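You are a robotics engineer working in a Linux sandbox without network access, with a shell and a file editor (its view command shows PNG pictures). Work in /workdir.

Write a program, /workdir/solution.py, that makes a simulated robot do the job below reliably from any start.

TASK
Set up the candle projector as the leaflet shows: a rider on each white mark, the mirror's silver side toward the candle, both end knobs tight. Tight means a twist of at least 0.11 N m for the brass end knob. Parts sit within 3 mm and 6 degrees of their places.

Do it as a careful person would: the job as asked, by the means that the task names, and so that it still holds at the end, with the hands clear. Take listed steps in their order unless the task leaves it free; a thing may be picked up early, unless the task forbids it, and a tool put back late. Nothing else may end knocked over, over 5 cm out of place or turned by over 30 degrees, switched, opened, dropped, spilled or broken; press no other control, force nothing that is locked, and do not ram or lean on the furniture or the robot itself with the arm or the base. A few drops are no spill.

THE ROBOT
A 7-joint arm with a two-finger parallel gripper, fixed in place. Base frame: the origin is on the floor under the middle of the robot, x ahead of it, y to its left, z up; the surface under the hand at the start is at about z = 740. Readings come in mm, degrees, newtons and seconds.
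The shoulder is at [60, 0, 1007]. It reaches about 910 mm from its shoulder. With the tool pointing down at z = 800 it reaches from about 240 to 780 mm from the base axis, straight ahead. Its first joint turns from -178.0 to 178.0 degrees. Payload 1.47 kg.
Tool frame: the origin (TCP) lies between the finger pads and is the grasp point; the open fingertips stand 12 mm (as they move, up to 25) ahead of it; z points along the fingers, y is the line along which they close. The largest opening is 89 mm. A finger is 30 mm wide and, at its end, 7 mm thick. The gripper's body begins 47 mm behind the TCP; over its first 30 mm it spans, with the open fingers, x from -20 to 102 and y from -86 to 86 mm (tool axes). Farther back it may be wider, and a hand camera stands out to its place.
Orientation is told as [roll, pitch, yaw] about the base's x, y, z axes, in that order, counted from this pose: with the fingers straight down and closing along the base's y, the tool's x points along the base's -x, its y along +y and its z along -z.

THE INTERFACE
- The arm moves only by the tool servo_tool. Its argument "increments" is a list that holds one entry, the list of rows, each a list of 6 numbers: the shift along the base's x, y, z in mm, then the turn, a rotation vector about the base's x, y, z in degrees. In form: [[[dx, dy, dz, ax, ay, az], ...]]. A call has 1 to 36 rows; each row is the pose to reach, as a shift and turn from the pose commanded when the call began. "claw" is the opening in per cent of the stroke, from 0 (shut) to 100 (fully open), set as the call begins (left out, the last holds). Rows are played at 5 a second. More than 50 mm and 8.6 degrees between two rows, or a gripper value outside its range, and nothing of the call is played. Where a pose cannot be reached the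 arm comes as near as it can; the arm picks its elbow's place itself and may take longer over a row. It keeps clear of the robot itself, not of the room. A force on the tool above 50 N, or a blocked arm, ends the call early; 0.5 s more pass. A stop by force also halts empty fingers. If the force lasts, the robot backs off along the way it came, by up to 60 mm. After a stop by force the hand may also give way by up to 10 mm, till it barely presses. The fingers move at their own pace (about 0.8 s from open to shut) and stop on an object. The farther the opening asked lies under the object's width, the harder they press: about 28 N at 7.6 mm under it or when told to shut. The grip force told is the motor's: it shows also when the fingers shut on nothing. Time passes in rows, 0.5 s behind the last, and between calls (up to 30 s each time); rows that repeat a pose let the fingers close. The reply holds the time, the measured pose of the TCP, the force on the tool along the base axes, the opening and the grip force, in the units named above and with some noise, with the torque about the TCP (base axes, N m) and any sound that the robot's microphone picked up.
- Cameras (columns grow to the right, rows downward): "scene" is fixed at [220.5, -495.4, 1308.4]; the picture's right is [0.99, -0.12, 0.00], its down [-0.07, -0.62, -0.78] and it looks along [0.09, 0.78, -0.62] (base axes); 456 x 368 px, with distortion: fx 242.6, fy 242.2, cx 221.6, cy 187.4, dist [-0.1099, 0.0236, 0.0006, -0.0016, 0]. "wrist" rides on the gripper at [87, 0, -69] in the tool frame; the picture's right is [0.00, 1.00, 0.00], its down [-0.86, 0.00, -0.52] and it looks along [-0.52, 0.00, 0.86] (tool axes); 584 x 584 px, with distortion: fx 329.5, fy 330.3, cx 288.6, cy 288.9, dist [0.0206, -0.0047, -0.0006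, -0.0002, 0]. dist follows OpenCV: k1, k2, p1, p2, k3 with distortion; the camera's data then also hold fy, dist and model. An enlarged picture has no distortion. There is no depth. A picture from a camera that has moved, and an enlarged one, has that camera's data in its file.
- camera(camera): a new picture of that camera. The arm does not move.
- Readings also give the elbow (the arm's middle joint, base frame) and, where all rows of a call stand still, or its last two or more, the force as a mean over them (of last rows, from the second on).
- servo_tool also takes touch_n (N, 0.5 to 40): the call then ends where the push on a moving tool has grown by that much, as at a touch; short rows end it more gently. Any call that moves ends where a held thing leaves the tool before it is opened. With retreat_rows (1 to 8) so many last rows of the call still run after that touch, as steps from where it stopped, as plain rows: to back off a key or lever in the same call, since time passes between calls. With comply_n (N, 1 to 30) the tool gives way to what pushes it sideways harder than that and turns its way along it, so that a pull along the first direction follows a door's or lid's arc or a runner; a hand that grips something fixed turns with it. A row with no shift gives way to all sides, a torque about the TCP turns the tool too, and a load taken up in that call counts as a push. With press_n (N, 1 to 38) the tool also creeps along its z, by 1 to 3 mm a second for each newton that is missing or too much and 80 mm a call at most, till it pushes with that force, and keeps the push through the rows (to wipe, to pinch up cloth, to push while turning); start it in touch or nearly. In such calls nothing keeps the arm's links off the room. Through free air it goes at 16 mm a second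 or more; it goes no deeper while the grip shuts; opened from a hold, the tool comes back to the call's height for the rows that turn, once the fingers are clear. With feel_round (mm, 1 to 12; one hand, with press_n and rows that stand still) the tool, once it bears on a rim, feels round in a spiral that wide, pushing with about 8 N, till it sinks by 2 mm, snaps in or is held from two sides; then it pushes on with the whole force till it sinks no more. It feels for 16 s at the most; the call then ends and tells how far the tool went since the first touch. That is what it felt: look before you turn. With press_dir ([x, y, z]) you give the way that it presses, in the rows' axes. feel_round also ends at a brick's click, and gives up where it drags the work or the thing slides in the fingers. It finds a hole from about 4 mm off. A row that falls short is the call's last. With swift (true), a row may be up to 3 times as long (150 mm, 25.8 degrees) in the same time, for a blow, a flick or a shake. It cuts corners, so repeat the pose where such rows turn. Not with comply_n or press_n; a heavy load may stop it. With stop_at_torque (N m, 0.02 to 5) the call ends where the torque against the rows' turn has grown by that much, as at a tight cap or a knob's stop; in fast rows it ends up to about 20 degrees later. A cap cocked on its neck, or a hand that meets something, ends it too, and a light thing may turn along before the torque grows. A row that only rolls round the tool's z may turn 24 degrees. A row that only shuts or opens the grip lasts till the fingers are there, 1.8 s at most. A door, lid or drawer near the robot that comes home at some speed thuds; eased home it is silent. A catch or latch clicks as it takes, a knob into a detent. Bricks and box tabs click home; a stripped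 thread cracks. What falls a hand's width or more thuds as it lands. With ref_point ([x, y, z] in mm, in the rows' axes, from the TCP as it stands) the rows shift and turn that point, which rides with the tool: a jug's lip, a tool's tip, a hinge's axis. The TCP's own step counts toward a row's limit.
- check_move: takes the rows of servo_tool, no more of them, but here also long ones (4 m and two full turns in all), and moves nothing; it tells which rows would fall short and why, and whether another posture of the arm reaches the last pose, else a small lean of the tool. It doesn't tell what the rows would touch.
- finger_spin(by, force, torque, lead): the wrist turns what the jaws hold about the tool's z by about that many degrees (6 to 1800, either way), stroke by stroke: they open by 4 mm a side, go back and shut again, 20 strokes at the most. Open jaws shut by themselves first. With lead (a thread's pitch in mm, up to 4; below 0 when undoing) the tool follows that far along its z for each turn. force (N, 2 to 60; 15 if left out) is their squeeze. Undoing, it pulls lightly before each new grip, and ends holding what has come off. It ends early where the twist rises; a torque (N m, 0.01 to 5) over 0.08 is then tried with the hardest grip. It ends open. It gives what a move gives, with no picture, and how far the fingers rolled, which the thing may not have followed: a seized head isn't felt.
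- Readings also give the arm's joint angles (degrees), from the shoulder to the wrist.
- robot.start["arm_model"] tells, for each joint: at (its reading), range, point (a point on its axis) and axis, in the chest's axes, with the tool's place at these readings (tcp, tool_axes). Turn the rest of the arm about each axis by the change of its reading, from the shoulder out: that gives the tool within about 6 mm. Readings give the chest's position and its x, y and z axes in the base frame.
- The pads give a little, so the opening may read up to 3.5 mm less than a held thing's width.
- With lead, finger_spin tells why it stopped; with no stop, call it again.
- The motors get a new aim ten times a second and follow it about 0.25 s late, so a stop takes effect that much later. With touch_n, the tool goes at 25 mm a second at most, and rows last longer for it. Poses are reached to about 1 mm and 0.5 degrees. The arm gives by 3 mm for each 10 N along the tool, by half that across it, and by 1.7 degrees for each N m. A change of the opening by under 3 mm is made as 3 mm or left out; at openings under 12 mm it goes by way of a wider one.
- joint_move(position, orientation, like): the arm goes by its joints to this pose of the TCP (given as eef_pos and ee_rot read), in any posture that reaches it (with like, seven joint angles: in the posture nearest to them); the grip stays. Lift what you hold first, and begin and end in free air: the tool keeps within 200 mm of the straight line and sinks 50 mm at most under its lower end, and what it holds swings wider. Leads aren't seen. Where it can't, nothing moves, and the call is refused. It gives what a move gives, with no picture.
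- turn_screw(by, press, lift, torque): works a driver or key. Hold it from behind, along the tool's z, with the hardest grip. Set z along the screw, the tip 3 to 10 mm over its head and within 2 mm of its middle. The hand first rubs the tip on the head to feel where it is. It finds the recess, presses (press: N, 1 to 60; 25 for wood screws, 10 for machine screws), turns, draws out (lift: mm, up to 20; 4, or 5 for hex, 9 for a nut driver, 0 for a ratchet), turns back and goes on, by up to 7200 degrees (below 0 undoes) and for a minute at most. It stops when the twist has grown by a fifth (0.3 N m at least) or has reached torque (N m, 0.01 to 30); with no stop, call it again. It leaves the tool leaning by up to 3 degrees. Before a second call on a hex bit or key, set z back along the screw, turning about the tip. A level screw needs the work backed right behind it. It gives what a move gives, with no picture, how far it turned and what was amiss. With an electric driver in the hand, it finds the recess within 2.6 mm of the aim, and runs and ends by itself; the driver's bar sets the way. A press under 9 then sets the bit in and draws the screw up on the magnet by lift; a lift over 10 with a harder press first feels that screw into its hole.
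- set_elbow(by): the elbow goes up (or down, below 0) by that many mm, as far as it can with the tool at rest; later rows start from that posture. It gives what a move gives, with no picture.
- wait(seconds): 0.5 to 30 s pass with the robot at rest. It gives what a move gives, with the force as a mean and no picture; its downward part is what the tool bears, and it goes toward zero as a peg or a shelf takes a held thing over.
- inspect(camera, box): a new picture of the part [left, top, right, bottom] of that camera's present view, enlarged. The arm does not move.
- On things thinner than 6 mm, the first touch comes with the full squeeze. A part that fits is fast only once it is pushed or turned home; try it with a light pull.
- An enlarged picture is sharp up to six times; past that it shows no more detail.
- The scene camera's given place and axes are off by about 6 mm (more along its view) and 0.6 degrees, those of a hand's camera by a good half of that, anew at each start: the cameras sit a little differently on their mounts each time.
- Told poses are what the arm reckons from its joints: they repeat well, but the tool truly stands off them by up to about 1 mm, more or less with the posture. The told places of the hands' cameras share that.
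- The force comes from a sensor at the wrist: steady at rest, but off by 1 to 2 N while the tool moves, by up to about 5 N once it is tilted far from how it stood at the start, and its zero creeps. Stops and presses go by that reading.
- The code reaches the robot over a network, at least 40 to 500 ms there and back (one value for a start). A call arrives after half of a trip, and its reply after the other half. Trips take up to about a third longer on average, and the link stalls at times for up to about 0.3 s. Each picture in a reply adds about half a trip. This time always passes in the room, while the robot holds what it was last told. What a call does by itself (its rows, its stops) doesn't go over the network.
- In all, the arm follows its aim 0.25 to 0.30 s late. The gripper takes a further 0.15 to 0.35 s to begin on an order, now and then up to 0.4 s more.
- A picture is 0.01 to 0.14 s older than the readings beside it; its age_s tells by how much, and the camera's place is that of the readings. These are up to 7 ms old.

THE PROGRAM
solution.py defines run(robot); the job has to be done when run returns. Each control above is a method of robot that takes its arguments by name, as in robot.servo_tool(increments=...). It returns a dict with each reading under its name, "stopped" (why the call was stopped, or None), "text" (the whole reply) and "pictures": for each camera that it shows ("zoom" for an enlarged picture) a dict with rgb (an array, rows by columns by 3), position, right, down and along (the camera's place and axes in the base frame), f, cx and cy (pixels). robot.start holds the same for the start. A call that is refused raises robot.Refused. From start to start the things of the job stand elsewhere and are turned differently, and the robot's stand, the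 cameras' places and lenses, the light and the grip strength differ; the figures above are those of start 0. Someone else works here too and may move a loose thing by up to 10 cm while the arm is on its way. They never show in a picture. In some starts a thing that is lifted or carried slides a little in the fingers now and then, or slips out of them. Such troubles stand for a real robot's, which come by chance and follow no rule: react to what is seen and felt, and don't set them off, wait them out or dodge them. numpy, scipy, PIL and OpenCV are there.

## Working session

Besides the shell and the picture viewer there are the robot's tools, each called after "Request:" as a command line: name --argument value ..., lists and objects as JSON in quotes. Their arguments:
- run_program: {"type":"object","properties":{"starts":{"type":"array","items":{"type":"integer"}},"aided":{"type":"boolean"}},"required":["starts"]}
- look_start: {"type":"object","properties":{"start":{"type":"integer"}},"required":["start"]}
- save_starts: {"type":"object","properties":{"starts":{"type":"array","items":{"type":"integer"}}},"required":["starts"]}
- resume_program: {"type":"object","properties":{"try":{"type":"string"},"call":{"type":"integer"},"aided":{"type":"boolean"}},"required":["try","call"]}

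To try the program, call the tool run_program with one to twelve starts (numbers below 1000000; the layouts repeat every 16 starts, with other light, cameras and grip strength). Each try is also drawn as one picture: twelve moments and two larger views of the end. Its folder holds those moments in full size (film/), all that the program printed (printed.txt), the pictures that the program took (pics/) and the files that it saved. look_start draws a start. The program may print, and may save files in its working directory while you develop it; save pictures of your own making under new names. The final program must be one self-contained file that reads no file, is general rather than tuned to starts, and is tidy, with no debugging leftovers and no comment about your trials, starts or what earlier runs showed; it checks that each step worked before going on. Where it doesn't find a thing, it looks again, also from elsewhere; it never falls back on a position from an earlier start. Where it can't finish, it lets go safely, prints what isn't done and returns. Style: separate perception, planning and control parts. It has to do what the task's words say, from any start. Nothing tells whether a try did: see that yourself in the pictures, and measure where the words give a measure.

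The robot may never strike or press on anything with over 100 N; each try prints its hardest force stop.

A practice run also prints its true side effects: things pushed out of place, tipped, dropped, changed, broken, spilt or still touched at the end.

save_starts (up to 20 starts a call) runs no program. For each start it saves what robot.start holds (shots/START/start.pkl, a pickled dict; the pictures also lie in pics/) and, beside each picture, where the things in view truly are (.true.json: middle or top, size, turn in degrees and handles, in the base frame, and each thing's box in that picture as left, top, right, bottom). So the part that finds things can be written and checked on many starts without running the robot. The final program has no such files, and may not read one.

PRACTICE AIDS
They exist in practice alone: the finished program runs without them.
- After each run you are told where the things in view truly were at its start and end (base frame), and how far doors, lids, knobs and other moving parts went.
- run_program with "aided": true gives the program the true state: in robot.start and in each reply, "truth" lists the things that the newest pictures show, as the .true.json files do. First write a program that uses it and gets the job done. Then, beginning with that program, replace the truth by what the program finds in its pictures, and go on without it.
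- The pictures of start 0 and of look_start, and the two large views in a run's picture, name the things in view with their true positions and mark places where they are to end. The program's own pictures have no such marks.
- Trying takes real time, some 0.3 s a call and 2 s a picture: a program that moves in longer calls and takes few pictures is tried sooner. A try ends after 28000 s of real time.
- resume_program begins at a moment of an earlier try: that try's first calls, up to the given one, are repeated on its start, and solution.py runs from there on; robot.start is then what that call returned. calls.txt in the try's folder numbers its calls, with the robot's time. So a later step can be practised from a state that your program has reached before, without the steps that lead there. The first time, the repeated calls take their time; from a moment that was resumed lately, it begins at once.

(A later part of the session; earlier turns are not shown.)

```bash
cd /workdir; cat src/d_planning.py
```

```text
# ======================================================================================
# Planning
# ======================================================================================

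FINGER_ROOM = 12.0
BACK_OFF = 55.0


def leaning(heading, tilt):
    """Tool axes with the camera on the heading's side and the fingers tilted toward that side."""
    return rot(np.multiply.outer(heading, Z)) @ rot(np.multiply.outer(-np.asarray(tilt), Y)) @ np.diag([1.0, -1, -1])


def backed_off(tool, distance=BACK_OFF):
    return tool @ pose(-distance * Z)


def lowest(body, poses):
    return (poses[..., 2, :3] @ body.corners().T).min(-1) + poses[..., 2, 3]


def raised(body, poses, floor):
    """The poses moved straight up until the body is above the floor."""
    return pose(np.multiply.outer(np.maximum(floor - lowest(body, poses), 0), Z)) @ poses


def through(*stops):
    return np.concatenate([line(a, b) for a, b in zip(stops, stops[1:]) if norm(difference(a, b)) > 0.01] or [stops[-1:]])


@dataclass
class Grasps:
    """Tool poses in a part's frame, the part's width between the fingers, and how poorly each one holds."""
    poses: np.ndarray
    widths: np.ndarray
    costs: np.ndarray

    def __getitem__(self, which):
        return Grasps(self.poses[which], self.widths[which], self.costs[which])


@cache
def grasps_of(kind):
    found = []
    for grip in kind.grips:
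        headings = (0, 180) if kind.symmetry > 180 else (0,)
        heading, tilt, side, deep = grid(headings, np.arange(-180, 180, 10), steps(12, 4), np.arange(-8, 23, 2)).T
        R, tip = leaning(heading + grip.turn, tilt), tip_depth(grip.width)
        poses = pose((grip.bottom + grip.top) / 2 * Z, R) @ pose(np.outer(side, X) + np.outer(deep - tip, Z))
        face = grid(steps(grip.half_breadth, 2), (0,), np.arange(grip.bottom + 0.5, grip.top)) @ rot(Z * grip.turn).T
        on_pad = (face - poses[:, None, :3, 3]) @ R
        touched = (abs(on_pad[..., 0]) < 13) & (on_pad[..., 2] < tip - 1) & (on_pad[..., 2] > tip - 32)
        weights = touched / np.maximum(touched.sum(1, keepdims=True), 1)
        centre = weights @ face
        spread = np.sqrt(np.sum(weights * norm(face - centre[:, None]) ** 2, axis=1))
        covered = np.max(touched * (tip - on_pad[..., 2]), axis=1)
        costs = (grip.cost + (3 / np.clip(spread, 0.1, 8)) ** 2 + (norm(centre[:, :2]) / 10) ** 2 + (side / 25) ** 2
                 + (5 / np.clip(covered, 0.1, 20)) ** 2 + (np.sum(weights * on_pad[..., 0], axis=1) / 12) ** 2)
        keep = (spread > 1.6) & (covered > 5)
        keep[keep] = hand_boxes(grip.width + 3).gaps(poses[keep], kind.shape.bulk) > 1
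        for turn in np.arange(0, kind.symmetry, 15) if kind.symmetry and not grip.half_breadth else (0,):
            found.append((turned(Z * turn) @ poses[keep], np.full(keep.sum(), grip.width), costs[keep]))
    return Grasps(*map(np.concatenate, zip(*found)))


@dataclass
class Transfer:
    """A way to move a part: the grasp, the part's pose where it is taken, and its resting pose if it cannot go
    straight to its goal."""
    grasp: np.ndarray
    width: float
    source: np.ndarray
    stopover: np.ndarray = None


class Planner:
    SIGHT = unit(np.array([0, -0.25, 1]))
    STEEPEST = 72.0
    AWKWARD = 9.0

    def __init__(self, kinematics, scene):
        self.kinematics, self.scene = kinematics, scene

    def vantage(self, joints, point, distance, heading=None, tilt=16.0):
        """A tool pose from which the hand's camera has the point in full view."""
        headings, tilts = grid(np.arange(0, 360, 15) + (heading or 0), tilt + steps(30, 10)).T
        R, mount, hand = leaning(headings, tilts), self.scene.mount, hand_boxes(HAND_STROKE)
        poses = pose(point - R @ (mount[:3, 3] + distance * mount[:3, :3] @ self.SIGHT), R)
        poses = raised(hand, poses, self.scene.ceiling(poses[:, :3, 3]) + 15)
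        postures, cost = self.kinematics.solve(poses)
        cost += 10.0 * (hand.gaps(poses, self.scene.obstacles()) < 10)
        cost += ((tilts - tilt) / 20) ** 2 + abs(postures - joints).max(1) / 300
        if heading is not None:
            cost += (wrapped(headings - heading) / 30) ** 2
        if cost.min() >= 10:
            raise Trouble('there is no place to look from')
        return poses[cost.argmin()]

    def posture(self, tool):
        joints, strain = self.kinematics.solve(tool[None])
        if np.isinf(strain[0]):
            raise Trouble('a pose is out of reach')
        return joints[0]

    def route(self, start, joints, goal, body):
        """Up, across above everything, and down again, turning the way that the joints allow."""
        posture, joints = self.posture(goal), self.kinematics.follow(start[None], joints)[0][0]
        count = int(max(norm(goal[:3, 3] - start[:3, 3]) / 40, abs(posture - joints).max() / 6)) + 2
        share = np.linspace(0, 1, count)[:, None]
        turns = self.kinematics.forward(joints + share * (posture - joints))[0][:, :3, :3]
        ends = [rot_vector(T[:3, :3] @ R.T) for T, R in ((start, turns[0]), (goal, turns[-1]))]
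        turns = rot((1 - share) * ends[0] + share * ends[1]) @ turns
        across = pose((1 - share) * start[:3, 3] + share * goal[:3, 3], turns)
        return through(start, *raised(body, across, self.scene.ceiling(across[:, :3, 3])), goal)

    def leap(self, start, joints, goal, body):
        """Poses above start and goal between which a move by the joints is clear, and the last one's posture."""
        floor, obstacles = self.scene.ceiling([start[:3, 3], goal[:3, 3]]), self.scene.obstacles()
        for extra in (15, 45, 90):
            ends = raised(body, np.array([start, goal]), floor + extra)
            postures, strain = self.kinematics.solve(ends[1:])
            first = joints + np.diff(self.kinematics.follow(np.array([start, ends[0]]), joints)[0], axis=0)
            path = self.kinematics.forward(first + np.linspace(0, 1, 25)[:, None] * (postures - first))[0]
            if np.isfinite(strain[0]) and body.gaps(path, obstacles).min() > 20 and lowest(body, path).min() > floor:
                return ends[0], ends[1], postures[0]
        return None

    def ease(self, part, T, grasps):
        """For each grasp and each variant of the part's pose T, what it costs to have the hand there."""
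        tools = part.kind.variants(T) @ grasps.poses[:, None]
        tilts = angle_between(tools[..., :3, 2], -Z)
        cost = np.where(tilts < self.STEEPEST, (tilts / 40) ** 2, np.inf)
        obstacles = self.scene.obstacles(part).near(T[:3, 3], 330)
        for width, (room, distance) in product(set(grasps.widths), ((0, 0), (1, 0), (1, 20), (1, 45))):
            live = np.isfinite(cost) & (grasps.widths == width)[:, None]
            hand = hand_boxes(width + FINGER_ROOM) if room else finger_boxes(width)
            gaps = hand.gaps(backed_off(tools[live], distance), obstacles, 7.0)
            cost[live] += np.where(gaps > 1.2, 1.5 * (1 - gaps / 7) ** 2, np.inf)
        live = np.isfinite(cost)
        if live.any():
            turns = tools[live][:, :3, :3].round(3) + 0.0
            _, first, back = np.unique(turns, axis=0, return_index=True, return_inverse=True)
            cost[live] += self.reach(tools[live][first])[back.ravel()]
        for tool in part.shunned if T is part.pose else ():
            cost += 5 * (norm(difference(tools, tool) * (2, 2, 2, 1, 1, 1)) < 30)
        return cost

    def reach(self, tools):
        """The strain of standing at each pose, backed off from it, and lifted above it."""
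        joints, strain = self.kinematics.solve(tools)
        for other in (shifted(tools, -8 * Z), backed_off(tools), shifted(tools, 90 * Z)):
            live = np.isfinite(strain)
            if live.any():
                near, good = self.kinematics.follow(other[live], joints[live], rounds=6)
                strain[live] = np.where(good, np.maximum(strain[live], self.kinematics.strain(near)), np.inf)
        return strain

    def link(self, part, source, goal, grasps):
        """The cost of the easiest way to take the part at source and leave it at goal, and that way."""
        upright = [angle_between((part.kind.variants(T) @ grasps.poses[:, None])[..., :3, 2], -Z).min(1) < self.STEEPEST
                   for T in (source, goal)]
        grasps = grasps[upright[0] & upright[1]]
        taking = self.ease(part, source, grasps)
        possible = np.isfinite(taking.min(1))
        grasps, taking = grasps[possible], taking[possible]
        leaving = self.ease(part, goal, grasps)
        total = grasps.costs + taking.min(1) + leaving.min(1)
        for k in np.argsort(total)[:min(np.isfinite(total).sum(), 40)]:
            ends = part.kind.variants(source)[taking[k].argmin()], part.kind.variants(goal)[leaving[k].argmin()]
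            if np.isfinite(self.reach(np.array(ends) @ grasps.poses[k])).all():
                return total[k], Transfer(grasps.poses[k], grasps.widths[k], ends[0])
        return np.inf, None

    def transfer(self, part, goal):
        """Tries the firmest grasps first, then all, and then a way by a stopover."""
        grasps = grasps_of(part.kind)
        cost, plan = self.link(part, part.pose, goal, grasps[grasps.costs < np.percentile(grasps.costs, 12)])
        if cost > grasps.costs.min() + 3:
            cost, plan = self.link(part, part.pose, goal, grasps)
        options = [(cost, plan)]
        if cost > self.AWKWARD:
            grasps = grasps[np.arange(len(grasps.costs)) % 3 == 0]
            for stopover in self.stopovers(part):
                first, plan = self.link(part, part.pose, stopover, grasps)
                if plan:
                    plan.stopover = stopover
                    second, _ = self.link(part, stopover, goal, grasps)
                    nearer = angle_between(stopover[:3, 2], Z) < angle_between(part.pose[:3, 2], Z) - 20
                    options.append((first + min(second, 30 if nearer else np.inf), plan))
                    if options[-1][0] < self.AWKWARD:
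                        break
        cost, plan = min(options, key=lambda option: option[0])
        return plan if np.isfinite(cost) else None

    def stopovers(self, part):
        """Resting poses, the steadiest first, at the freest spot on the trays' middle lines, which have no holes."""
        scene, kind = self.scene, part.kind
        spots = np.vstack([apply(T, grid(steps(160, 20), (0,), (TRAY_TOP,))) for _, T in scene.trays])
        others = scene.part_boxes(part) + RAIL.bulk.at(scene.rail)
        room = others.distances(spots + 8 * Z).min(0)
        spot = spots[(np.minimum(room, 110) - abs(norm(spots - scene.shoulder) - 560) / 6).argmax()]
        outward = bearing(spot - scene.shoulder)
        for rest in sorted(kind.rests, key=lambda rest: apply(kind.resting(rest), kind.shape.middle)[2]):
            for yaw in (0, 90, 180, 270) if kind.symmetry or rest not in (UPRIGHT, UPSIDE_DOWN) else (0,):
                T = pose(spot, rot(Z * (outward + yaw))) @ kind.resting(rest)
                if kind.shape.bulk.gaps(T[None], others)[0] > 4:
                    yield T

    def leaving(self, part, held, width, goal):
        """The cost of leaving the held part at its goal, and the easiest variant of that pose."""
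        cost = self.ease(part, goal, Grasps(inv(held)[None], np.array([width]), np.zeros(1)))[0]
        return cost.min(), part.kind.variants(goal)[cost.argmin()]

    def twisting(self, knob):
        """A way to take a knob, and how far the hand can swing either way about the knob's axis from there."""
        grasps, variants = grasps_of(knob.kind), knob.kind.variants(knob.pose)
        grasps = grasps[(grasps.costs < 2.5) & (angle_between(grasps.poses[:, :3, 2], -Z) < 55)]
        ease, reaches = self.ease(knob, knob.pose, grasps), (1, 2, 3)
        cost = np.array([np.max([np.roll(ease, k, axis=1) for k in range(-reach, reach + 1)], axis=0)
                         + grasps.costs[:, None] + 4 / reach for reach in reaches])
        if np.isinf(cost.min()):
            raise Trouble('the hand cannot turn the knob')
        reach, k, variant = np.unravel_index(cost.argmin(), cost.shape)
        return Transfer(grasps.poses[k], grasps.widths[k], variants[variant]), reaches[reach] * 360 / len(variants)
```

```bash
cd /workdir; cat src/e_control.py
```

```text
# ======================================================================================
# Control
# ======================================================================================

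class Arm:
    """Moves the arm and the fingers, and keeps their last readings. aim is the pose last commanded."""
    MOST_ROWS = 36

    def __init__(self, robot):
        self.robot = robot
        self.note(robot.start)
        self.aim = self.pose

    def note(self, reply):
        R = Rotation.from_euler('xyz', reply['ee_rot'], degrees=True).as_matrix()
        self.pose = pose(reply['eef_pos'], R @ TOOL_DOWN)
        self.joints = np.array(reply['joint angles'])
        self.opening = reply['grip_width']
        self.force = np.array(reply.get('mean force', reply['wrist_force']))
        self.torque = np.array(reply['wrist_torque'])
        self.stopped = bool(reply['stopped']) or 'out of reach' in reply['text']

    def rest(self, seconds=0.5):
        self.note(self.robot.wait(seconds=seconds))

    def play(self, poses, opening=None, **options):
        """Runs through the poses; tells whether it got to the last one without being stopped."""
        if opening is not None:
            options['claw'] = float(np.clip(100 * opening / HAND_STROKE, 0, 100))
        for first in range(0, len(poses), self.MOST_ROWS):
            chunk = np.array(poses[first:first + self.MOST_ROWS])
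            self.note(self.robot.servo_tool(increments=[difference(self.aim, chunk).tolist()], **options))
            self.aim = self.pose if self.stopped else chunk[-1]
            if self.stopped:
                return False
        return True

    def move(self, target, step=40.0, **options):
        return self.play(line(self.aim, target, step), **options)

    def settle(self, target, **options):
        """A slow move through free air that makes up for an aim that has crept off the true pose."""
        for _ in range(3):
            if not self.move(target, 8, **options):
                return False
            miss = difference(self.pose, target)
            report('      settle', miss) if norm(miss[:3]) > .8 or norm(miss[3:]) > .6 else 0
            if norm(miss[:3]) < 0.8 and norm(miss[3:]) < 0.8:
                break
            self.aim = self.pose
        return True

    def grip(self, opening):
        self.play([self.aim] * 2, opening)

    def take_posture(self, target, joints):
        angles = Rotation.from_matrix(target[:3, :3] @ TOOL_DOWN).as_euler('xyz', degrees=True)
        try:
            self.note(self.robot.joint_move(position=target[:3, 3].tolist(), orientation=angles.tolist(),
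                                            like=np.asarray(joints).tolist()))
        except self.robot.Refused:
            return False
        self.aim = self.pose if self.stopped else target
        return not self.stopped

    def twist_about(self, point):
        """The torque on the tool about the upright axis through the point, in N m."""
        return self.torque[2] + np.cross(self.pose[:3, 3] - point, self.force)[2] / 1000


class Camera:
    """Takes pictures with the hand's camera."""

    def __init__(self, robot, arm, scene):
        self.robot, self.arm, self.scene = robot, arm, scene

    def view(self, picture):
        return View(picture, self.arm.pose @ self.scene.mount, self.arm.pose, self.arm.opening, self.scene.white)

    def wide(self):
        self.arm.rest()
        return self.view(self.robot.camera(camera='wrist')['pictures']['wrist'])

    def close(self, points, margin=10.0):
        """An enlarged picture of the points."""
        self.arm.rest()
        whole = self.view(self.robot.start['pictures']['wrist'])
        pixels = np.clip(whole.project(points), 0, whole.size)
        low, high = pixels.min(0), pixels.max(0)
        half = np.clip((high - low).max() / 2 + margin * whole.focus[0] / norm(points - whole.eye).mean(),
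                       50, whole.size.min() / 2)
        middle = np.clip((low + high) / 2, half, whole.size - half)
        box = [int(edge) for edge in (*middle - half, *middle + half)]
        return self.view(self.robot.inspect(camera='wrist', box=box)['pictures']['zoom'])


@dataclass
class Load:
    """A part in the hand, its pose in the tool's frame, and its width between the fingers."""
    part: Part
    held: np.ndarray
    width: float

    @property
    def bulk(self):
        return self.part.kind.shape.bulk.at(self.held)


class Hand:
    """What the hand can do: look, take, carry, insert, set down and tighten. A step that fails raises Trouble."""
    PECKS = ((0, 0), (0, 0), (1, 0), (-1, 0), (0, 1), (0, -1), (2, 0), (-2, 0), (1.2, 1.2), (-1.2, -1.2),
             (1.2, -1.2), (-1.2, 1.2))
    TIGHT = 0.17

    def __init__(self, arm, camera, planner, scene):
        self.arm, self.camera, self.planner, self.scene = arm, camera, planner, scene
        self.load = None

    def travel(self, goal, opening=HAND_STROKE):
        """Takes the empty hand to the goal, feeling its way wherever it is below the ceiling."""
        arm, body = self.arm, hand_boxes(HAND_STROKE)
        above = raised(body, goal, self.scene.ceiling(goal[:3, 3]))
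        leap = self.planner.leap(arm.aim, arm.joints, above, body)
        if leap and abs(leap[2] - arm.joints).max() > 12:
            if norm(difference(arm.aim, leap[0])) < 1 or arm.move(leap[0]):
                arm.take_posture(leap[1], leap[2])
        if not arm.play(self.planner.route(arm.aim, arm.joints, above, body), opening):
            raise Trouble('the arm did not get where it was sent')
        if above[2, 3] > goal[2, 3] + 1 and not arm.move(goal, 5, touch_n=6):
            raise Trouble('the hand met something on its way down')

    def look(self, point, distance, heading=None, tilt=16.0):
        self.travel(self.planner.vantage(self.arm.joints, point, distance, heading, tilt))
        return self.camera.wide()

    def examine(self, part, *slack):
        view = self.camera.close(part.kind.shape.bulk.at(part.pose).corners())
        return locate_resting(self.scene, part, view, *slack)

    def approach(self, part, plan):
        """Brings the open fingers round the part, after a close look at it."""
        arm, part.pose = self.arm, plan.source
        part.shunned.append(part.pose @ plan.grasp)
        self.travel(backed_off(part.pose @ plan.grasp), plan.width + FINGER_ROOM)
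        support = self.examine(part)
        sure, part.sure = part.sure, False
        if support < (0.5 if sure else 0.75):
            part.lose(part.middle)
            raise Trouble(f'the {part.kind.name} is not where it was')
        tool = part.pose @ plan.grasp
        if not (arm.settle(backed_off(tool, 30), touch_n=4) and arm.move(tool, 3, touch_n=3)):
            arm.move(backed_off(tool), 10)
            raise Trouble(f'the fingers met something near the {part.kind.name}')
        part.shunned.pop()

    def take(self, part, plan):
        arm = self.arm
        self.approach(part, plan)
        arm.grip(0)
        if not self.spans(plan.width):
            part.shunned.append(arm.aim)
            self.let_go(plan.width)
            raise Trouble(f'the fingers did not close on the {part.kind.name}')
        held = inv(plan.grasp)
        held[:3, 3] = (inv(arm.pose) @ part.pose)[:3, 3] * (1, 0, 1) + held[:3, 3] * Y
        self.load = Load(part, held, plan.width)
        part.lose(part.middle)
        self.check(arm.move(shifted(arm.aim, 30 * Z), 5))
        self.gauge(self.camera.close(self.load.bulk.at(arm.pose).corners()), spin=part.kind is CUP)

    def spans(self, width):
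        return -4.5 < self.arm.opening - width < 2.5

    def check(self, arrived=True):
        """Makes sure that the part is still in the hand and that the last move came to its end."""
        part = self.load.part
        part.trace = apply(self.arm.pose @ self.load.held, part.kind.shape.middle)
        if not arrived:
            self.arm.rest(1.0)
        if not self.spans(self.load.width):
            self.load = None
            raise Trouble(f'the {part.kind.name} slipped out of the fingers')
        if not arrived:
            raise Trouble(f'the arm was stopped while it held the {part.kind.name}')

    def gauge(self, view, spin=False):
        self.check()
        held, support = locate_held(self.load.part.kind, self.load.held, view, spin)
        if support > 0.45:
            self.load.held = held

    def carry(self, goal):
        """Carries the part to a pose; goal is the part's."""
        arm, tool = self.arm, goal @ inv(self.load.held)
        self.check(arm.play(self.planner.route(arm.aim, arm.joints, tool, hand_boxes(self.load.width) + self.load.bulk)))

    def align(self, seat):
        """Measures the part in the hand and the seat below it in one picture."""
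        scene, arm, load = self.scene, self.arm, self.load
        around = apply(scene.goal(seat), grid((-30, 30), (-30, 30), (seat.depth,)))
        view = self.camera.close(np.vstack([load.bulk.at(arm.pose).corners(), around]), 6)
        self.gauge(view)
        carried = load.bulk.at(arm.pose)
        if seat.under:
            under = seat.under.part
            blockers = scene.solids(under).near(under.middle, 200) + carried
            T, support = fit(under.kind.shape, under.pose, [view], (2, 2, 0.4, 0.5, 0.5, 2), 2.5, blockers)
            if support > 0.5:
                under.pose = T
        else:
            T, support = fit(RAIL, scene.rail, [view], (2, 2, 0.4, 0.1, 0.05, 0.3), 2.5,
                             scene.part_boxes() + carried, scene.rail[:3, :3])
            if support > 0.5:
                scene.move_rail(T)
        return support

    def insert(self, seat):
        """Lowers the part into its seat, trying round about where it comes to stand on the rim."""
        scene, arm, load = self.scene, self.arm, self.load
        cost, goal = self.planner.leaving(load.part, load.held, load.width, scene.goal(seat))
        if np.isinf(cost):
            raise Trouble(f'the {seat.kind.name} cannot be set in as it is held')
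        variant = inv(scene.goal(seat)) @ goal

        def tool_at(height, aside=np.zeros(3)):
            return shifted(scene.goal(seat) @ variant, height * Z + aside) @ inv(load.held)

        self.carry(shifted(goal, (seat.depth + 25) * Z))
        if self.align(seat) < 0.5:
            raise Trouble(f'the place for the {seat.kind.name} is not where it was')
        sight = bearing((tool_at(0) @ scene.mount)[:3, 3] - goal[:3, 3])
        for peck in self.PECKS:
            aside = rot(Z * sight) @ (*peck, 0)
            self.check(arm.settle(tool_at(seat.depth + 6)))
            self.align(seat)
            self.check(arm.settle(tool_at(seat.depth + 3, aside)))
            for push in (4, 8):
                arm.move(tool_at(seat.thread - 8, aside), 1.5, touch_n=push)
                self.check()
                proud = arm.pose[2, 3] - tool_at(seat.thread)[2, 3]
                report('insert', seat.name, peck, push, proud, difference(arm.pose, tool_at(proud + seat.thread)), arm.force)
                if proud < 2:
                    return self.release(shifted(scene.goal(seat) @ variant, seat.thread * Z))
                if proud + seat.thread > seat.depth - 1.5:
                    break
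            self.check(arm.move(shifted(arm.aim, (seat.depth + 4 - proud - seat.thread) * Z), 4))
        raise Trouble(f'the {seat.kind.name} does not go in')

    def set_down(self, rest):
        """Leaves the part in a resting pose."""
        arm, load = self.arm, self.load
        cost, rest = self.planner.leaving(load.part, load.held, load.width, rest)
        if np.isinf(cost):
            raise Trouble(f'the {load.part.kind.name} cannot be set down as it is held')
        self.carry(shifted(rest, 25 * Z))
        self.gauge(self.camera.close(load.bulk.at(arm.pose).corners()))
        self.check(arm.settle(shifted(rest, 6 * Z) @ inv(load.held), touch_n=4))
        arm.move(shifted(rest, -8 * Z) @ inv(load.held), 1.5, touch_n=3)
        self.check()
        self.release(rest)

    def release(self, T):
        load, self.load = self.load, None
        load.part.pose = T
        self.let_go(load.width)

    def let_go(self, width):
        self.arm.grip(width + FINGER_ROOM)
        self.arm.move(backed_off(self.arm.aim), 10)

    def tighten(self, knob, plan, swing, travel):
        """Screws a knob down by up to so many mm, stroke by stroke, until it takes a firm twist."""
        self.approach(knob, plan)
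        arm, axis, middle, total = self.arm, knob.middle, self.arm.aim, 0.0

        def at(angle, press=0.0):
            return shifted(turned_about(middle, axis, Z * angle), -(min(total / 360, travel) + press) * Z)

        def angle():
            return difference(middle, arm.aim)[5]

        try:
            while total < 360 * (travel + 2.5):
                back = [at(a) for a in np.linspace(angle(), swing, int(swing / 7.5) + 1)[1:]]
                if not arm.play([arm.aim] * 4 + back + back[-1:] * 2, plan.width + FINGER_ROOM, swift=True):
                    raise Trouble('the hand was stopped on its way round the knob')
                slack = arm.twist_about(axis)
                stroke = [at(a, 0.7) for a in steps(swing, 7.5)[-2::-1]]
                firm = not arm.play([arm.aim] * 5 + stroke, 0, stop_at_torque=0.12)
                if not self.spans(plan.width):
                    raise Trouble('the fingers did not close on the knob')
                twists = [arm.twist_about(axis) - slack]
                while firm and angle() > -swing and (len(twists) < 4 or max(twists[-3:]) > 0.05):
                    arm.play([at(angle() - 3)] * 3)
                    twists.append(arm.twist_about(axis) - slack)
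                    if twists[-1] > self.TIGHT:
                        report('tight', total + swing - angle(), np.round(twists, 2))
                        return
                total += max(swing - angle(), 10)
                report('   stroke', total, np.round(twists, 2), arm.force, arm.joints.round()) if firm or total % 450 < 90 else 0
            raise Trouble('the knob does not get tight')
        finally:
            self.let_go(plan.width)
```

```bash
cd /workdir; cat src/f_job.py tmp/dbg.py tmp/r1.py build.sh dev/common.py
```

```text
# ======================================================================================
# The job
# ======================================================================================

class Job:
    TABLE = 740.0
    PATIENCE = 8

    def __init__(self, robot):
        self.robot, self.arm, kinematics = robot, Arm(robot), Kinematics(robot.start)
        mount = inv(self.arm.pose) @ camera_pose(robot.start['pictures']['wrist'])
        self.scene = Scene(self.TABLE, mount, kinematics.shoulder)
        self.planner, self.camera = Planner(kinematics, self.scene), Camera(robot, self.arm, self.scene)
        self.hand = Hand(self.arm, self.camera, self.planner, self.scene)
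        self.seats = seats_of_leaflet()

    def survey(self):
        scene, look = self.scene, self.hand.look
        picture = self.robot.start['pictures']['scene']
        scene.rail = spot_rail(View(picture, camera_pose(picture)), scene.table)
        outward = bearing(scene.bench[:3, 0])
        first = look(apply(scene.rail, RAIL_TOP * Z), 330, outward, 20)
        scene.rail = spot_rail(first, scene.table, scene.rail[:3, 3], 300)
        nearest = apply(scene.rail, (np.clip(apply(inv(scene.rail), scene.shoulder)[0], -100, 100), 0, RAIL_TOP))
        close = []
        for side, tilt in ((90, 30), (90, 0), (90, -20), (-90, -20), (-90, 0), (-90, 30)):
            close.append(look(nearest, 220, outward + side, tilt))
            scene.mount, scene.rail, _ = calibrate([first] + close, scene.mount, scene.rail, 14 if len(close) < 5 else 4)
        wide = [first] + self.sweep()
        scene.mount, scene.rail, _ = calibrate(wide + close, scene.mount, scene.rail, 3)
        scene.table, scene.white = scene.rail[2, 3], white_of(wide + close, scene.rail)
        for view in wide:
            view.white = scene.white
        scene.trays = spot_trays(wide, scene)
        search = Search(scene, wide)
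        for kind, count in KIT.items():
            parts = [Part(kind) for _ in range(count)]
            scene.parts += parts
            search.find(parts, kind.rests[:2 if kind in (HOLDER, CANDLE) else 1], scene.region())

    def sweep(self, heading=None):
        return [self.hand.look(apply(self.scene.bench, (depth, along, TRAY_TOP)), 300, heading)
                for depth, way in ((-90, 1), (-270, -1)) for along in steps(450, 225) * way]

    def seek(self, part):
        """Looks for a lost part: round its trace from several sides, then all over the bench."""
        scene, outward, views = self.scene, bearing(self.scene.bench[:3, 0]), []
        if part.trace is not None:
            spot = np.array([*part.trace[:2], scene.table + TRAY_TOP])
            for side in (90, 0, -90, 180):
                views.append(self.hand.look(spot, 280, outward + side))
                if len(views) > 2 and part.pose is None:
                    Search(scene, views).find([part], part.kind.rests, scene.region(spot, 160), 6)
                if part.pose is not None:
                    break
        if part.pose is None:
            Search(scene, views + self.sweep(outward + 90)).find([part], part.kind.rests, scene.region())
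        part.sure = part.pose is not None
        report('seek', part.kind.name, part.trace, part.sure and untwist(part.pose))

    def choose(self, seat):
        """A loose part for the seat, lying ones first, and the way to move it."""
        goal, loose = self.scene.goal(seat), [p for p in self.scene.parts if p.kind is seat.kind and not p.fitted]
        for part in loose:
            if part.pose is None:
                self.seek(part)
        known = [part for part in loose if part.pose is not None]
        for part in sorted(known, key=lambda p: (len(p.shunned), p.pose[2, 2] > 0.9, norm(p.middle - goal[:3, 3]))):
            plan = self.planner.transfer(part, goal)
            if plan:
                return part, plan
        raise Trouble(f'no {seat.kind.name} can be {"taken" if known else "found"}')

    def fill(self, seat):
        part, plan = self.choose(seat)
        report('plan', part.middle, 'tilt', angle_between((plan.source @ plan.grasp)[:3, 2], -Z), 'w', plan.width, 'stopover' if plan.stopover is not None else '')
        self.hand.take(part, plan)
        if plan.stopover is not None:
            self.hand.set_down(plan.stopover)
            raise Trouble('the part has to be taken anew')
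        self.hand.insert(seat)
        seat.part, part.fitted = part, True
        self.verify(seat, self.hand.examine(part, (3, 3, 1, 1, 1, 4)))

    def verify(self, seat, support):
        part = seat.part
        shift, turn = self.scene.misfit(seat)
        report('placed', seat.name, support, shift, turn)
        if support < 0.5:
            part.lose(part.middle)
        elif norm(shift[:2]) < (1.3 if seat.kind is RIDER else 2.4) and abs(shift[2] - seat.thread) < 2.4 and norm(turn) < 4.5:
            return
        seat.part, part.fitted = None, False
        raise Trouble(f'{seat.name} does not sit right')

    def screw(self, seat):
        knob = seat.part
        self.hand.tighten(knob, *self.planner.twisting(knob), max(self.scene.misfit(seat)[0][2], 0))
        knob.pose, seat.tight = self.scene.goal(seat), True
        report('knob', self.hand.examine(knob), self.scene.misfit(seat))

    def recover(self):
        """Empties the hand after a step has failed."""
        hand = self.hand
        for rest in self.planner.stopovers(hand.load.part) if hand.load else ():
            if hand.load:
                try:
                    hand.set_down(rest)
                except Trouble:
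                    pass

    def next_seat(self):
        return next((seat for seat in self.seats if not seat.done and seat.failures < self.PATIENCE
                     and (seat.under is None or seat.under.done)), None)

    def assemble(self):
        while seat := self.next_seat():
            report('==', seat.name)
            try:
                self.screw(seat) if seat.part else self.fill(seat)
            except Trouble as trouble:
                report('TROUBLE', trouble)
                seat.failures += 1
                self.recover()
            dump_scene(self, f'scene{_N[0]}.pkl')

import pickle, time as _time, traceback
np.set_printoptions(suppress=True,precision=2,linewidth=200)
_F=[None]; _N=[0]; _T=[0.0]
def report(*a):
    if _F[0] is None: _F[0]=open('log.txt','w')
    print(f'[{_N[0]} {_T[0]:.0f}s]',*[np.round(x,2) if isinstance(x,(float,np.floating)) else x for x in a],file=_F[0],flush=True)
class Spy:
    def __init__(s,r): s.r=r; s.start=r.start; s.Refused=r.Refused; s.F=open('arm.txt','w')
    def __getattr__(s,name):
        def call(**k):
            try: rep=getattr(s.r,name)(**k)
            except s.r.Refused as e:
                print('REFUSED',name,e,file=s.F,flush=True); raise
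            _N[0]+=1
            if 'eef_pos' in rep:
                _T[0]=rep['time']
                extra=[l for l in rep['text'].split('\n') if not l.startswith(('time','eef','ee_rot','wrist_','grip','joint','elbow','chest','mean'))]
                o={a:b for a,b in k.items() if a not in('increments','position','orientation','like')}
                inc=k.get('increments')
                print(_N[0],name[:5],(len(inc[0]),np.round(inc[0][-1],1).tolist()) if inc else '',{a:np.round(np.array(b,float),2).tolist() for a,b in o.items()} or '',rep['eef_pos'],rep['ee_rot'],'F',rep['wrist_force'],'T',rep['wrist_torque'],'w',rep['grip_width'],'q',np.round(rep['joint angles']).astype(int).tolist(),extra or '',file=s.F,flush=True)
            return rep
        return call
def _draw(v,items):
    im=np.ascontiguousarray(v.rgb[...,::-1])
    for sh,T,bl,col in items:
        for u in v.project(v.contour(sh,T,bl)[0]): cv2.circle(im,tuple((u*16).astype(int)),14,col,-1,cv2.LINE_AA,4)
    return im
_fit=fit; _best=best_fit; _last=[None,[]]; _rec=[]; _depth=[0]
def _name(shape): return next((k.name for k in KIT if k.shape is shape),'rail')
def _log(shape,T,R,s,views,slack,blockers,axes,n=1):
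    v=views[0]
    if len(views)==1 and not v.distortion.any():
        if _last[0] is not v: _last[:]=[v,[]]
        _last[1].append((shape,R,blockers,(255,0,255) if not _last[1] else (0,255,0)))
        cv2.imwrite(f'z{_N[0]:04d}.jpg',_draw(v,_last[1]))
        d=np.r_[(apply(R,shape.middle)-apply(T,shape.middle))@axes,difference(T,R)[3:]@axes]
        report('   fit',_name(shape),f'{s:.2f}',d,f'x{n}' if n>1 else '')
        _rec.append((_N[0],_name(shape),T,R,dict(f=v.focus[0],fy=v.focus[1],cx=v.centre[0],cy=v.centre[1]),v.place,v.tool,v.hand.poses,v.hand.halves,v.white,slack,blockers.poses,blockers.halves,axes))
def fit(shape,T,views,slack,reach=3.0,blockers=Boxes(),axes=np.eye(3)):
    R,s=_fit(shape,T,views,slack,reach,blockers,axes)
    if _depth[0]: _depth[0]+=1
    else: _log(shape,T,R,s,views,slack,blockers,axes)
    return R,s
def best_fit(shape,starts,views,slack,reach,blockers=Boxes(),axes=np.eye(3),**k):
    _depth[0]=1; R,s=_best(shape,starts,views,slack,reach,blockers,axes,**k); n=_depth[0]-1; _depth[0]=0
    _log(shape,starts[0],R,s,views,slack,blockers,axes,n); return R,s
_wide=Camera.wide; _views=[]
def _w(self):
    v=_wide(self); _views.append((_N[0],v.place,v.tool,self.arm.opening)); return v
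Camera.wide=_w
def finish_debug(job):
    pickle.dump((_rec,_views),open('fits.pkl','wb')); report('cpu',_time.process_time())
def dump_scene(job,f='scene.pkl'):
    sc=job.scene
    pickle.dump((sc.table,sc.mount,sc.white,sc.rail,[(TRAYS.index(a),b) for a,b in sc.trays],[(p.kind.name,p.pose,p.fitted) for p in sc.parts],[None if s.part is None else sc.parts.index(s.part) for s in job.seats],[(p.trace,p.sure) for p in sc.parts],[s.tight for s in job.seats]),open(f,'wb'))
def load_scene(job,f):
    sc=job.scene; N={k.name:k for k in KIT}
    sc.table,sc.mount,sc.white,sc.rail,tr,ps,se,ex,ti=pickle.load(open(f,'rb'))
    sc.trays=[(TRAYS[i],T) for i,T in tr]; sc.parts=[Part(N[n],T,f) for n,T,f in ps]
    for s,i,t in zip(job.seats,se,ti): s.part=None if i is None else sc.parts[i]; s.tight=t
    for p,(a,b) in zip(sc.parts,ex): p.trace,p.sure=a,b
def resumed(robot,layout,scene_file):
    spy=Spy(robot); st=pickle.load(open(f'/workdir/shots/{layout}/start.pkl','rb'))
    now=robot.wait(seconds=0.5); pic=robot.camera(camera='wrist')['pictures']['wrist']
    spy.start={**st,**now,'pictures':{'wrist':pic,'scene':st['pictures']['scene']}}
    job=Job(spy); load_scene(job,scene_file); return job
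def run(robot):
    job=Job(Spy(robot))
    try:
        job.survey(); dump_scene(job,f'scene{_N[0]}.pkl'); report('survey',[p.kind.name for p in job.scene.parts if p.pose is None],untwist(job.scene.rail))
        job.assemble()
        print('not done:',[s.name for s in job.seats if not s.done],'failures',sum(s.failures for s in job.seats))
    except Exception:
        report(traceback.format_exc()); print(traceback.format_exc()[-300:])
    finish_debug(job)
#!/bin/bash
# usage: build.sh [extra files]  -> solution.py
cd /workdir; cat src/[a-z]_*.py "$@" > solution.py; cp solution.py dev/sol.py; python3 -m py_compile solution.py
import sys,pickle,json,time
sys.path.insert(0,'/workdir/dev')
from sol import *
np.set_printoptions(suppress=True,precision=2,linewidth=170)
STARTS=[16,1,2,3,4,21,6,7,8,9,10,11,12,13,14,15]
def load(s,tags=('first','cal','survey')):
    d=pickle.load(open(f'/workdir/data/{s}.pkl','rb'))
    vs=[]
    for tag,pic,tool,op in d['log']:
        if tag in tags:
            v=View(pic,tool@d['mount'],tool,op); v.tag=tag; vs.append(v)
    return d,vs
def truth(s):
    out=[]
    for c in ('scene','wrist'):
        d=json.load(open(f'/workdir/shots/{s%16}/pics/000_{c}.true.json')); L=d if isinstance(d,list) else d.get('things',d)
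        out+=[t for t in L if 'centre' in t and not any(t['name']==o['name'] and t['centre']==o['centre'] for o in out)]
    return out
def draw(v,items,scale=1,blockers=Boxes()):
    im=cv2.resize(v.rgb[...,::-1],None,fx=scale,fy=scale,interpolation=cv2.INTER_CUBIC)
    for sh,T in items:
        for u in v.project(v.contour(sh,T,blockers)[0]): cv2.circle(im,tuple(((u+.5)*scale*16-8).astype(int)),11,(255,0,255),-1,cv2.LINE_AA,4)
    return im
def save(ims,cols,f='/workdir/tmp/m.png'):
    h=max(i.shape[0] for i in ims);w=max(i.shape[1] for i in ims)
    M=np.zeros(((len(ims)+cols-1)//cols*h,cols*w,3),np.uint8)
    for k,i in enumerate(ims): M[k//cols*h:k//cols*h+i.shape[0],k%cols*w:k%cols*w+i.shape[1]]=i
    cv2.imwrite(f,M)
```

Request:
run_program --starts '[0,2]'

```text
start 0: the program ran to its end; ended at 1240 s after 664 calls; force stops 0; side effects: none; picture: runs/021_start0/film.png
truly, at the start (base frame, mm): optical rail middle [608.0, 134.0, 762.0], turned -90.0 degrees; rail rider middle [481.0, 498.0, 780.0], turned -90.0 degrees; rail rider middle [481.0, 428.0, 780.0], turned -90.0 degrees; rail rider middle [481.0, 358.0, 780.0], turned -90.0 degrees; rail rider middle [481.0, 288.0, 780.0], turned -90.0 degrees; rail rider middle [481.0, 218.0, 780.0], turned -90.0 degrees; rail rider middle [481.0, 148.0, 780.0], turned -90.0 degrees; brass candle holder middle [394.0, 263.0, 774.0], turned -90.0 degrees; beeswax stub middle [367.0, 105.0, 761.0], turned 80.0 degrees; slotted holder middle [333.0, 6.0, 766.0], turned -29.0 degrees; blue-backed mirror middle [483.0, -207.0, 781.0], turned -90.0 degrees; slotted holder middle [397.0, -47.0, 774.0], turned -90.0 degrees; green-framed condenser middle [483.0, 33.0, 781.0], turned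 -90.0 degrees; slotted holder middle [314.0, -108.0, 766.0], turned 98.0 degrees; arrow transparency middle [483.0, -287.0, 781.0], turned -90.0 degrees; slotted holder middle [397.0, -207.0, 774.0], turned -90.0 degrees
truly, at the end (base frame, mm): optical rail middle [607.0, 133.0, 762.0], turned -90.0 degrees; rail rider middle [607.0, -47.0, 778.0], turned 90.0 degrees; rail rider middle [608.0, 25.0, 778.0], turned -90.0 degrees; rail rider middle [607.0, 97.0, 778.0], turned -90.0 degrees; rail rider middle [608.0, 313.0, 778.0], turned 90.0 degrees; rail rider middle [607.0, 242.0, 778.0], turned 90.0 degrees; rail rider middle [608.0, 169.0, 778.0], turned 90.0 degrees; brass candle holder middle [608.0, 242.0, 804.0], turned 90.0 degrees; beeswax stub middle [608.0, 242.0, 839.0], turned -175.0 degrees; slotted holder middle [608.0, 313.0, 804.0], turned 90.0 degrees; blue-backed mirror middle [608.0, 313.0, 853.0], turned 90.0 degrees; slotted holder middle [608.0, 169.0, 804.0], turned -90.0 degrees; green-framed condenser middle [608.0, 169.0, 853.0], turned 90.0 degrees; slotted holder middle [607.0, 97.0, 804.0], turned -90.0 degrees; arrow transparency middle [607.0, 98.0, 853.0], turned -90.0 degrees; slotted holder middle [608.0, 25.0, 804.0], turned 90.0 degrees
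not done: [] failures 0

start 2: the program ran to its end; ended at 1341 s after 726 calls; force stops 0; side effects: none; picture: runs/021_start2/film.png
truly, at the start (base frame, mm): optical rail middle [461.0, 570.0, 762.0], turned 136.0 degrees; rail rider middle [77.0, 760.0, 780.0], turned -45.0 degrees; rail rider middle [127.0, 711.0, 780.0], turned -45.0 degrees; rail rider middle [176.0, 661.0, 780.0], turned -45.0 degrees; rail rider middle [226.0, 612.0, 780.0], turned -45.0 degrees; rail rider middle [275.0, 562.0, 780.0], turned -45.0 degrees; rail rider middle [325.0, 513.0, 780.0], turned -45.0 degrees; brass candle holder middle [182.0, 532.0, 774.0], turned -45.0 degrees; beeswax stub middle [199.0, 424.0, 761.0], turned 142.0 degrees; slotted holder middle [328.0, 375.0, 774.0], turned -45.0 degrees; blue-backed mirror middle [559.0, 266.0, 781.0], turned -45.0 degrees; slotted holder middle [385.0, 318.0, 774.0], turned -45.0 degrees; green-framed condenser middle [389.0, 436.0, 781.0], turned -45.0 degrees; slotted holder middle [492.0, 76.0, 766.0], turned -97.0 degrees; arrow transparency middle [615.0, 209.0, 781.0], turned -45.0 degrees; slotted holder middle [419.0, 156.0, 766.0], turned -99.0 degrees
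truly, at the end (base frame, mm): optical rail middle [460.0, 570.0, 762.0], turned 136.0 degrees; rail rider middle [332.0, 694.0, 778.0], turned -44.0 degrees; rail rider middle [382.0, 645.0, 778.0], turned -44.0 degrees; rail rider middle [435.0, 595.0, 778.0], turned 136.0 degrees; rail rider middle [486.0, 545.0, 778.0], turned 136.0 degrees; rail rider middle [537.0, 494.0, 778.0], turned 136.0 degrees; rail rider middle [590.0, 445.0, 778.0], turned -44.0 degrees; brass candle holder middle [537.0, 494.0, 804.0], turned 136.0 degrees; beeswax stub middle [537.0, 495.0, 839.0], turned -78.0 degrees; slotted holder middle [486.0, 546.0, 804.0], turned 135.0 degrees; blue-backed mirror middle [590.0, 445.0, 853.0], turned -44.0 degrees; slotted holder middle [435.0, 595.0, 804.0], turned 135.0 degrees; green-framed condenser middle [486.0, 546.0, 853.0], turned 135.0 degrees; slotted holder middle [332.0, 695.0, 804.0], turned 136.0 degrees; arrow transparency middle [435.0, 595.0, 853.0], turned -45.0 degrees; slotted holder middle [383.0, 645.0, 804.0], turned 136.0 degrees
not done: [] failures 2
```

View /workdir/runs/021_start0/film.png

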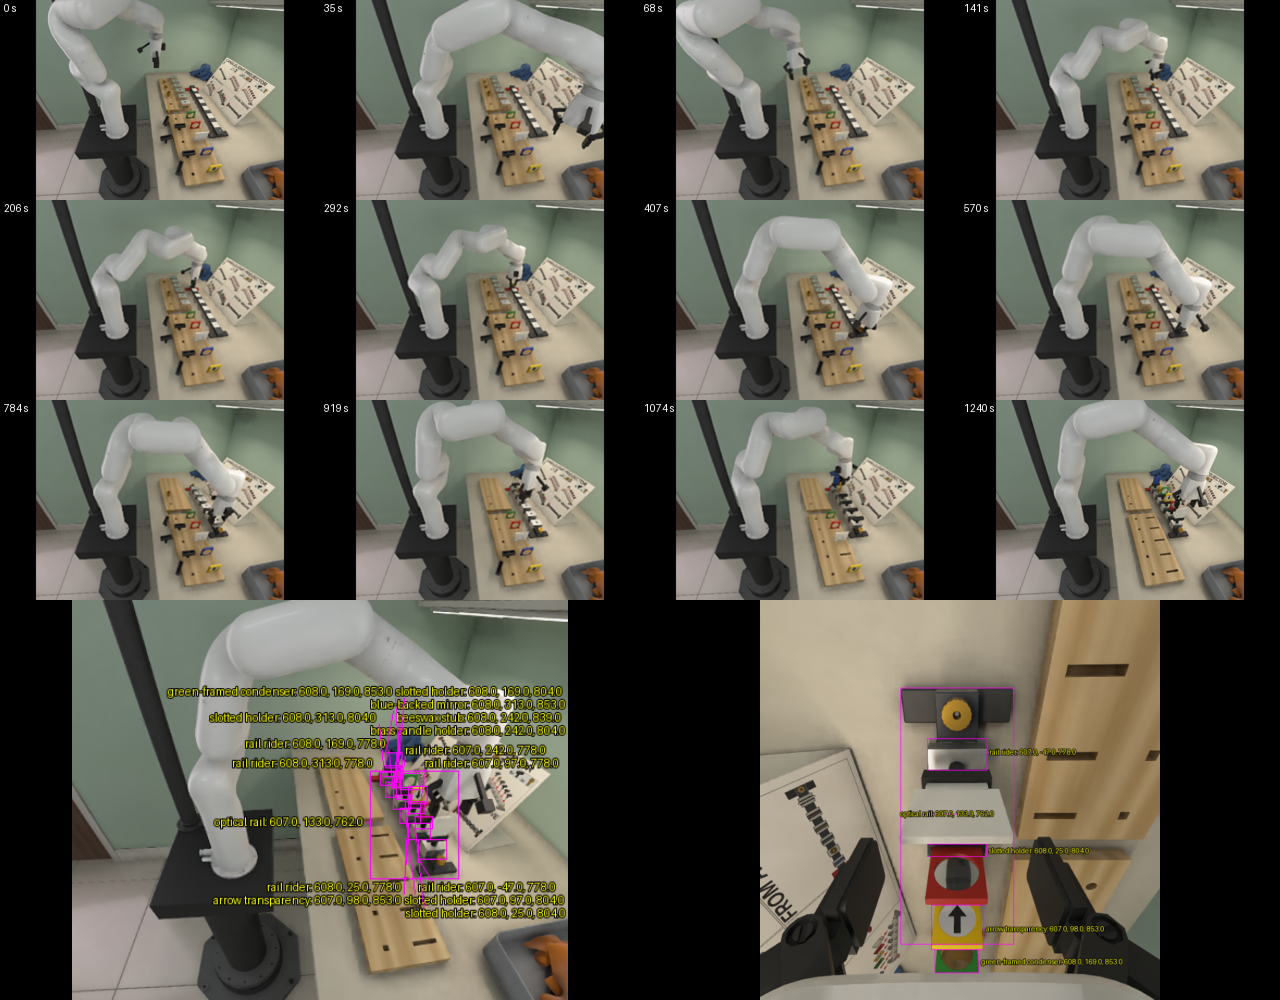

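```bash
cd /workdir; grep -E "TROUBLE|seek|placed|tight|knob|survey|cpu" runs/021_start0/log.txt | grep -v "fit\|==" | cut -c1-170; echo; grep -E "TROUBLE|seek|placed|tight|knob|survey|cpu" runs/021_start2/log.txt | grep -v "fit\|==" | cut -c1-170
```

```text
[68 77s] survey [] [607.41 133.64 740.14   0.03  -0.02 -90.04]
[86 132s] insert the knob at the red foot (0, 0) 4 -0.16 [ 0.84 -0.76  0.   -0.01 -0.25 -0.03] [ 0.1  0.6 -0.2]
[90 136s] placed the knob at the red foot 0.98 [-0.7  -0.94  6.29] [-0.04  0.    0.  ]
[146 343s] tight 2153.47 [-0.13  0.16  0.18]
[150 348s] knob 1.0 (array([ 0.04, -0.98, -0.05]), array([-0.  , -0.03, -0.  ]))
[168 371s] insert the knob at the black foot (0, 0) 4 0.15 [0.62 0.08 0.   0.03 0.02 0.01] [0.2 0.4 0.3]
[172 376s] placed the knob at the black foot 1.0 [ 0.06 -0.33  6.47] [ 0.03  0.05 -0.  ]
[230 583s] tight 2145.71 [-0.04  0.18]
[234 587s] knob 0.98 (array([ 0.02, -0.73,  0.09]), array([-0.01, -0.02,  0.  ]))
[257 624s] placed the rider on mark 1 0.94 [-0.03  0.81 -0.97] [ 0.05  0.13 -0.18]
[280 660s] placed the rider on mark 2 0.99 [ 0.02  0.42 -0.42] [-0.06  0.17  0.03]
[303 693s] placed the rider on mark 3 0.98 [-0.4   0.58 -0.73] [-0.05  0.05 -0.07]
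[329 725s] placed the rider on mark 4 0.97 [ 0.09 -0.37 -0.72] [-0.18  0.07  0.21]
[352 755s] placed the rider on mark 5 0.96 [-0.06 -0.08 -0.86] [-0.19  0.12  0.07]
[376 792s] placed the rider on mark 6 0.98 [ 0.1   0.1  -0.32] [-0.08  0.05 -0.11]
[399 829s] placed the slotted holder on mark 1 0.98 [ 0.15 -0.12  0.4 ] [ 0.08 -0.12  0.38]
[421 863s] placed the candle holder on mark 2 0.94 [0.75 0.35 0.7 ] [0.06 0.05 0.  ]
[443 896s] placed the slotted holder on mark 3 0.98 [-0.17  0.41  0.3 ] [-0.02 -0.15  0.21]
[467 933s] placed the slotted holder on mark 4 0.99 [0.12 0.02 0.3 ] [0.05 0.01 0.08]
[490 972s] placed the slotted holder on mark 5 1.0 [-0.09  0.41  0.42] [ 0.09 -0.    0.28]
[512 1006s] placed the slotted holder on mark 6 0.97 [ 0.23 -0.46  0.21] [-0.08  0.14  0.  ]
[535 1043s] placed the mirror 1.0 [ 0.44 -0.47 -0.17] [ 0.01  0.09 -0.09]
[561 1084s] placed the candle 0.95 [-0.31  0.2  -0.32] [ 0.06 -0.01 -0.  ]
[586 1122s] placed the green condenser 0.95 [ 0.32  0.23 -0.15] [-0.06 -0.16  0.2 ]
[609 1157s] placed the arrow slide 0.97 [-0.17  0.27 -0.17] [ 0.06  0.33 -0.04]
[637 1198s] placed the red objective 0.99 [ 0.25 -0.14 -0.16] [ 0.09  0.2  -0.36]
[664 1240s] placed the white screen 0.94 [-0.29 -0.02 -0.35] [0.07 0.24 0.06]
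[664 1240s] cpu 71.24

[68 75s] survey [] [460.74 570.66 739.82  -0.03  -0.05 136.31]
[88 132s] insert the knob at the red foot (0, 0) 4 2.53 [-0.66 -0.58  0.    0.19  0.1   0.11] [-0.1  0.3  0.5]
[89 134s] insert the knob at the red foot (0, 0) 8 2.53 [-0.66 -0.58  0.    0.19  0.1   0.11] [0.1 0.2 0.7]
[98 142s] insert the knob at the red foot (0, 0) 4 0.75 [-0.11  0.25  0.   -0.25 -0.04  0.1 ] [-0.2  0.   0.3]
[102 146s] placed the knob at the red foot 0.96 [-0.15  0.53  6.4 ] [ 0.03  0.04 -0.  ]
[164 363s] tight 2174.79 [-0.19  0.19]
[168 367s] knob 0.97 (array([-0.44,  0.14,  0.01]), array([0.02, 0.01, 0.  ]))
[187 394s] insert the knob at the black foot (0, 0) 4 1.89 [ 0.17 -0.02  0.    0.06 -0.03 -0.17] [ 0.2  0.5 -0.3]
[191 399s] placed the knob at the black foot 1.0 [-0.61 -0.18  6.19] [ 0.05 -0.14  0.  ]
[254 616s] tight 2161.55 [-0.14  0.14  0.28]
[258 621s] knob 1.0 (array([-0.38, -0.13, -0.03]), array([ 0.  , -0.01,  0.  ]))
[281 654s] placed the rider on mark 1 0.95 [-0.02 -0.32 -0.27] [ 0.19 -0.2   0.1 ]
[305 695s] placed the rider on mark 2 0.94 [ 0.11 -0.19 -0.59] [ 0.29 -0.13  0.03]
[329 734s] placed the rider on mark 3 0.96 [ 0.29 -0.22 -0.63] [ 0.1  -0.26 -0.22]
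[334 740s] TROUBLE the rider is not where it was
[345 754s] seek rider [176.1  661.35 779.67] [131.06 586.61 763.5    0.2    0.26 135.29]
[370 793s] placed the rider on mark 4 0.98 [-0.08 -0.22 -0.38] [ 0.08 -0.48 -0.16]
[393 822s] placed the rider on mark 5 1.0 [ 0.08  0.15 -1.18] [ 0.12 -0.28  0.13]
[417 851s] placed the rider on mark 6 1.0 [-0.79  0.25 -1.12] [ 0.19 -0.07  0.  ]
[441 886s] placed the slotted holder on mark 1 0.98 [ 0.12 -0.36  0.01] [-0.01 -0.04  0.01]
[465 925s] placed the candle holder on mark 2 0.89 [-0.04 -0.    0.47] [0.23 0.01 0.01]
[488 961s] placed the slotted holder on mark 3 0.97 [ 0.32 -0.3   0.36] [-0.06  0.15 -0.06]
[514 1002s] placed the slotted holder on mark 4 1.0 [ 0.11 -0.1   0.2 ] [ 0.01 -0.08 -0.11]
[537 1042s] placed the slotted holder on mark 5 0.97 [ 0.51 -0.16  0.63] [-0.01  0.02 -0.02]
[562 1085s] placed the slotted holder on mark 6 1.0 [ 0.36 -0.33  0.63] [ 0.04 -0.04  0.33]
[574 1105s] TROUBLE the mirror cannot be set in as it is held
[604 1150s] placed the mirror 0.99 [-0.18  0.45 -0.1 ] [ 0.03  0.19 -0.16]
[628 1186s] placed the candle 0.82 [ 0.52 -0.21 -0.73] [-0.05  0.    0.  ]
[653 1229s] placed the green condenser 0.93 [ 0.19 -0.71 -0.08] [ 0.01  0.13 -0.21]
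[678 1262s] placed the arrow slide 0.97 [ 0.26  0.14 -0.37] [-0.12 -0.14 -0.52]
[703 1304s] placed the red objective 1.0 [-0.14 -0.61 -0.01] [ 0.04 -0.    0.01]
[726 1341s] placed the white screen 0.97 [0.22 0.98 0.05] [-0.07  0.02  0.16]
[726 1341s] cpu 78.56
```

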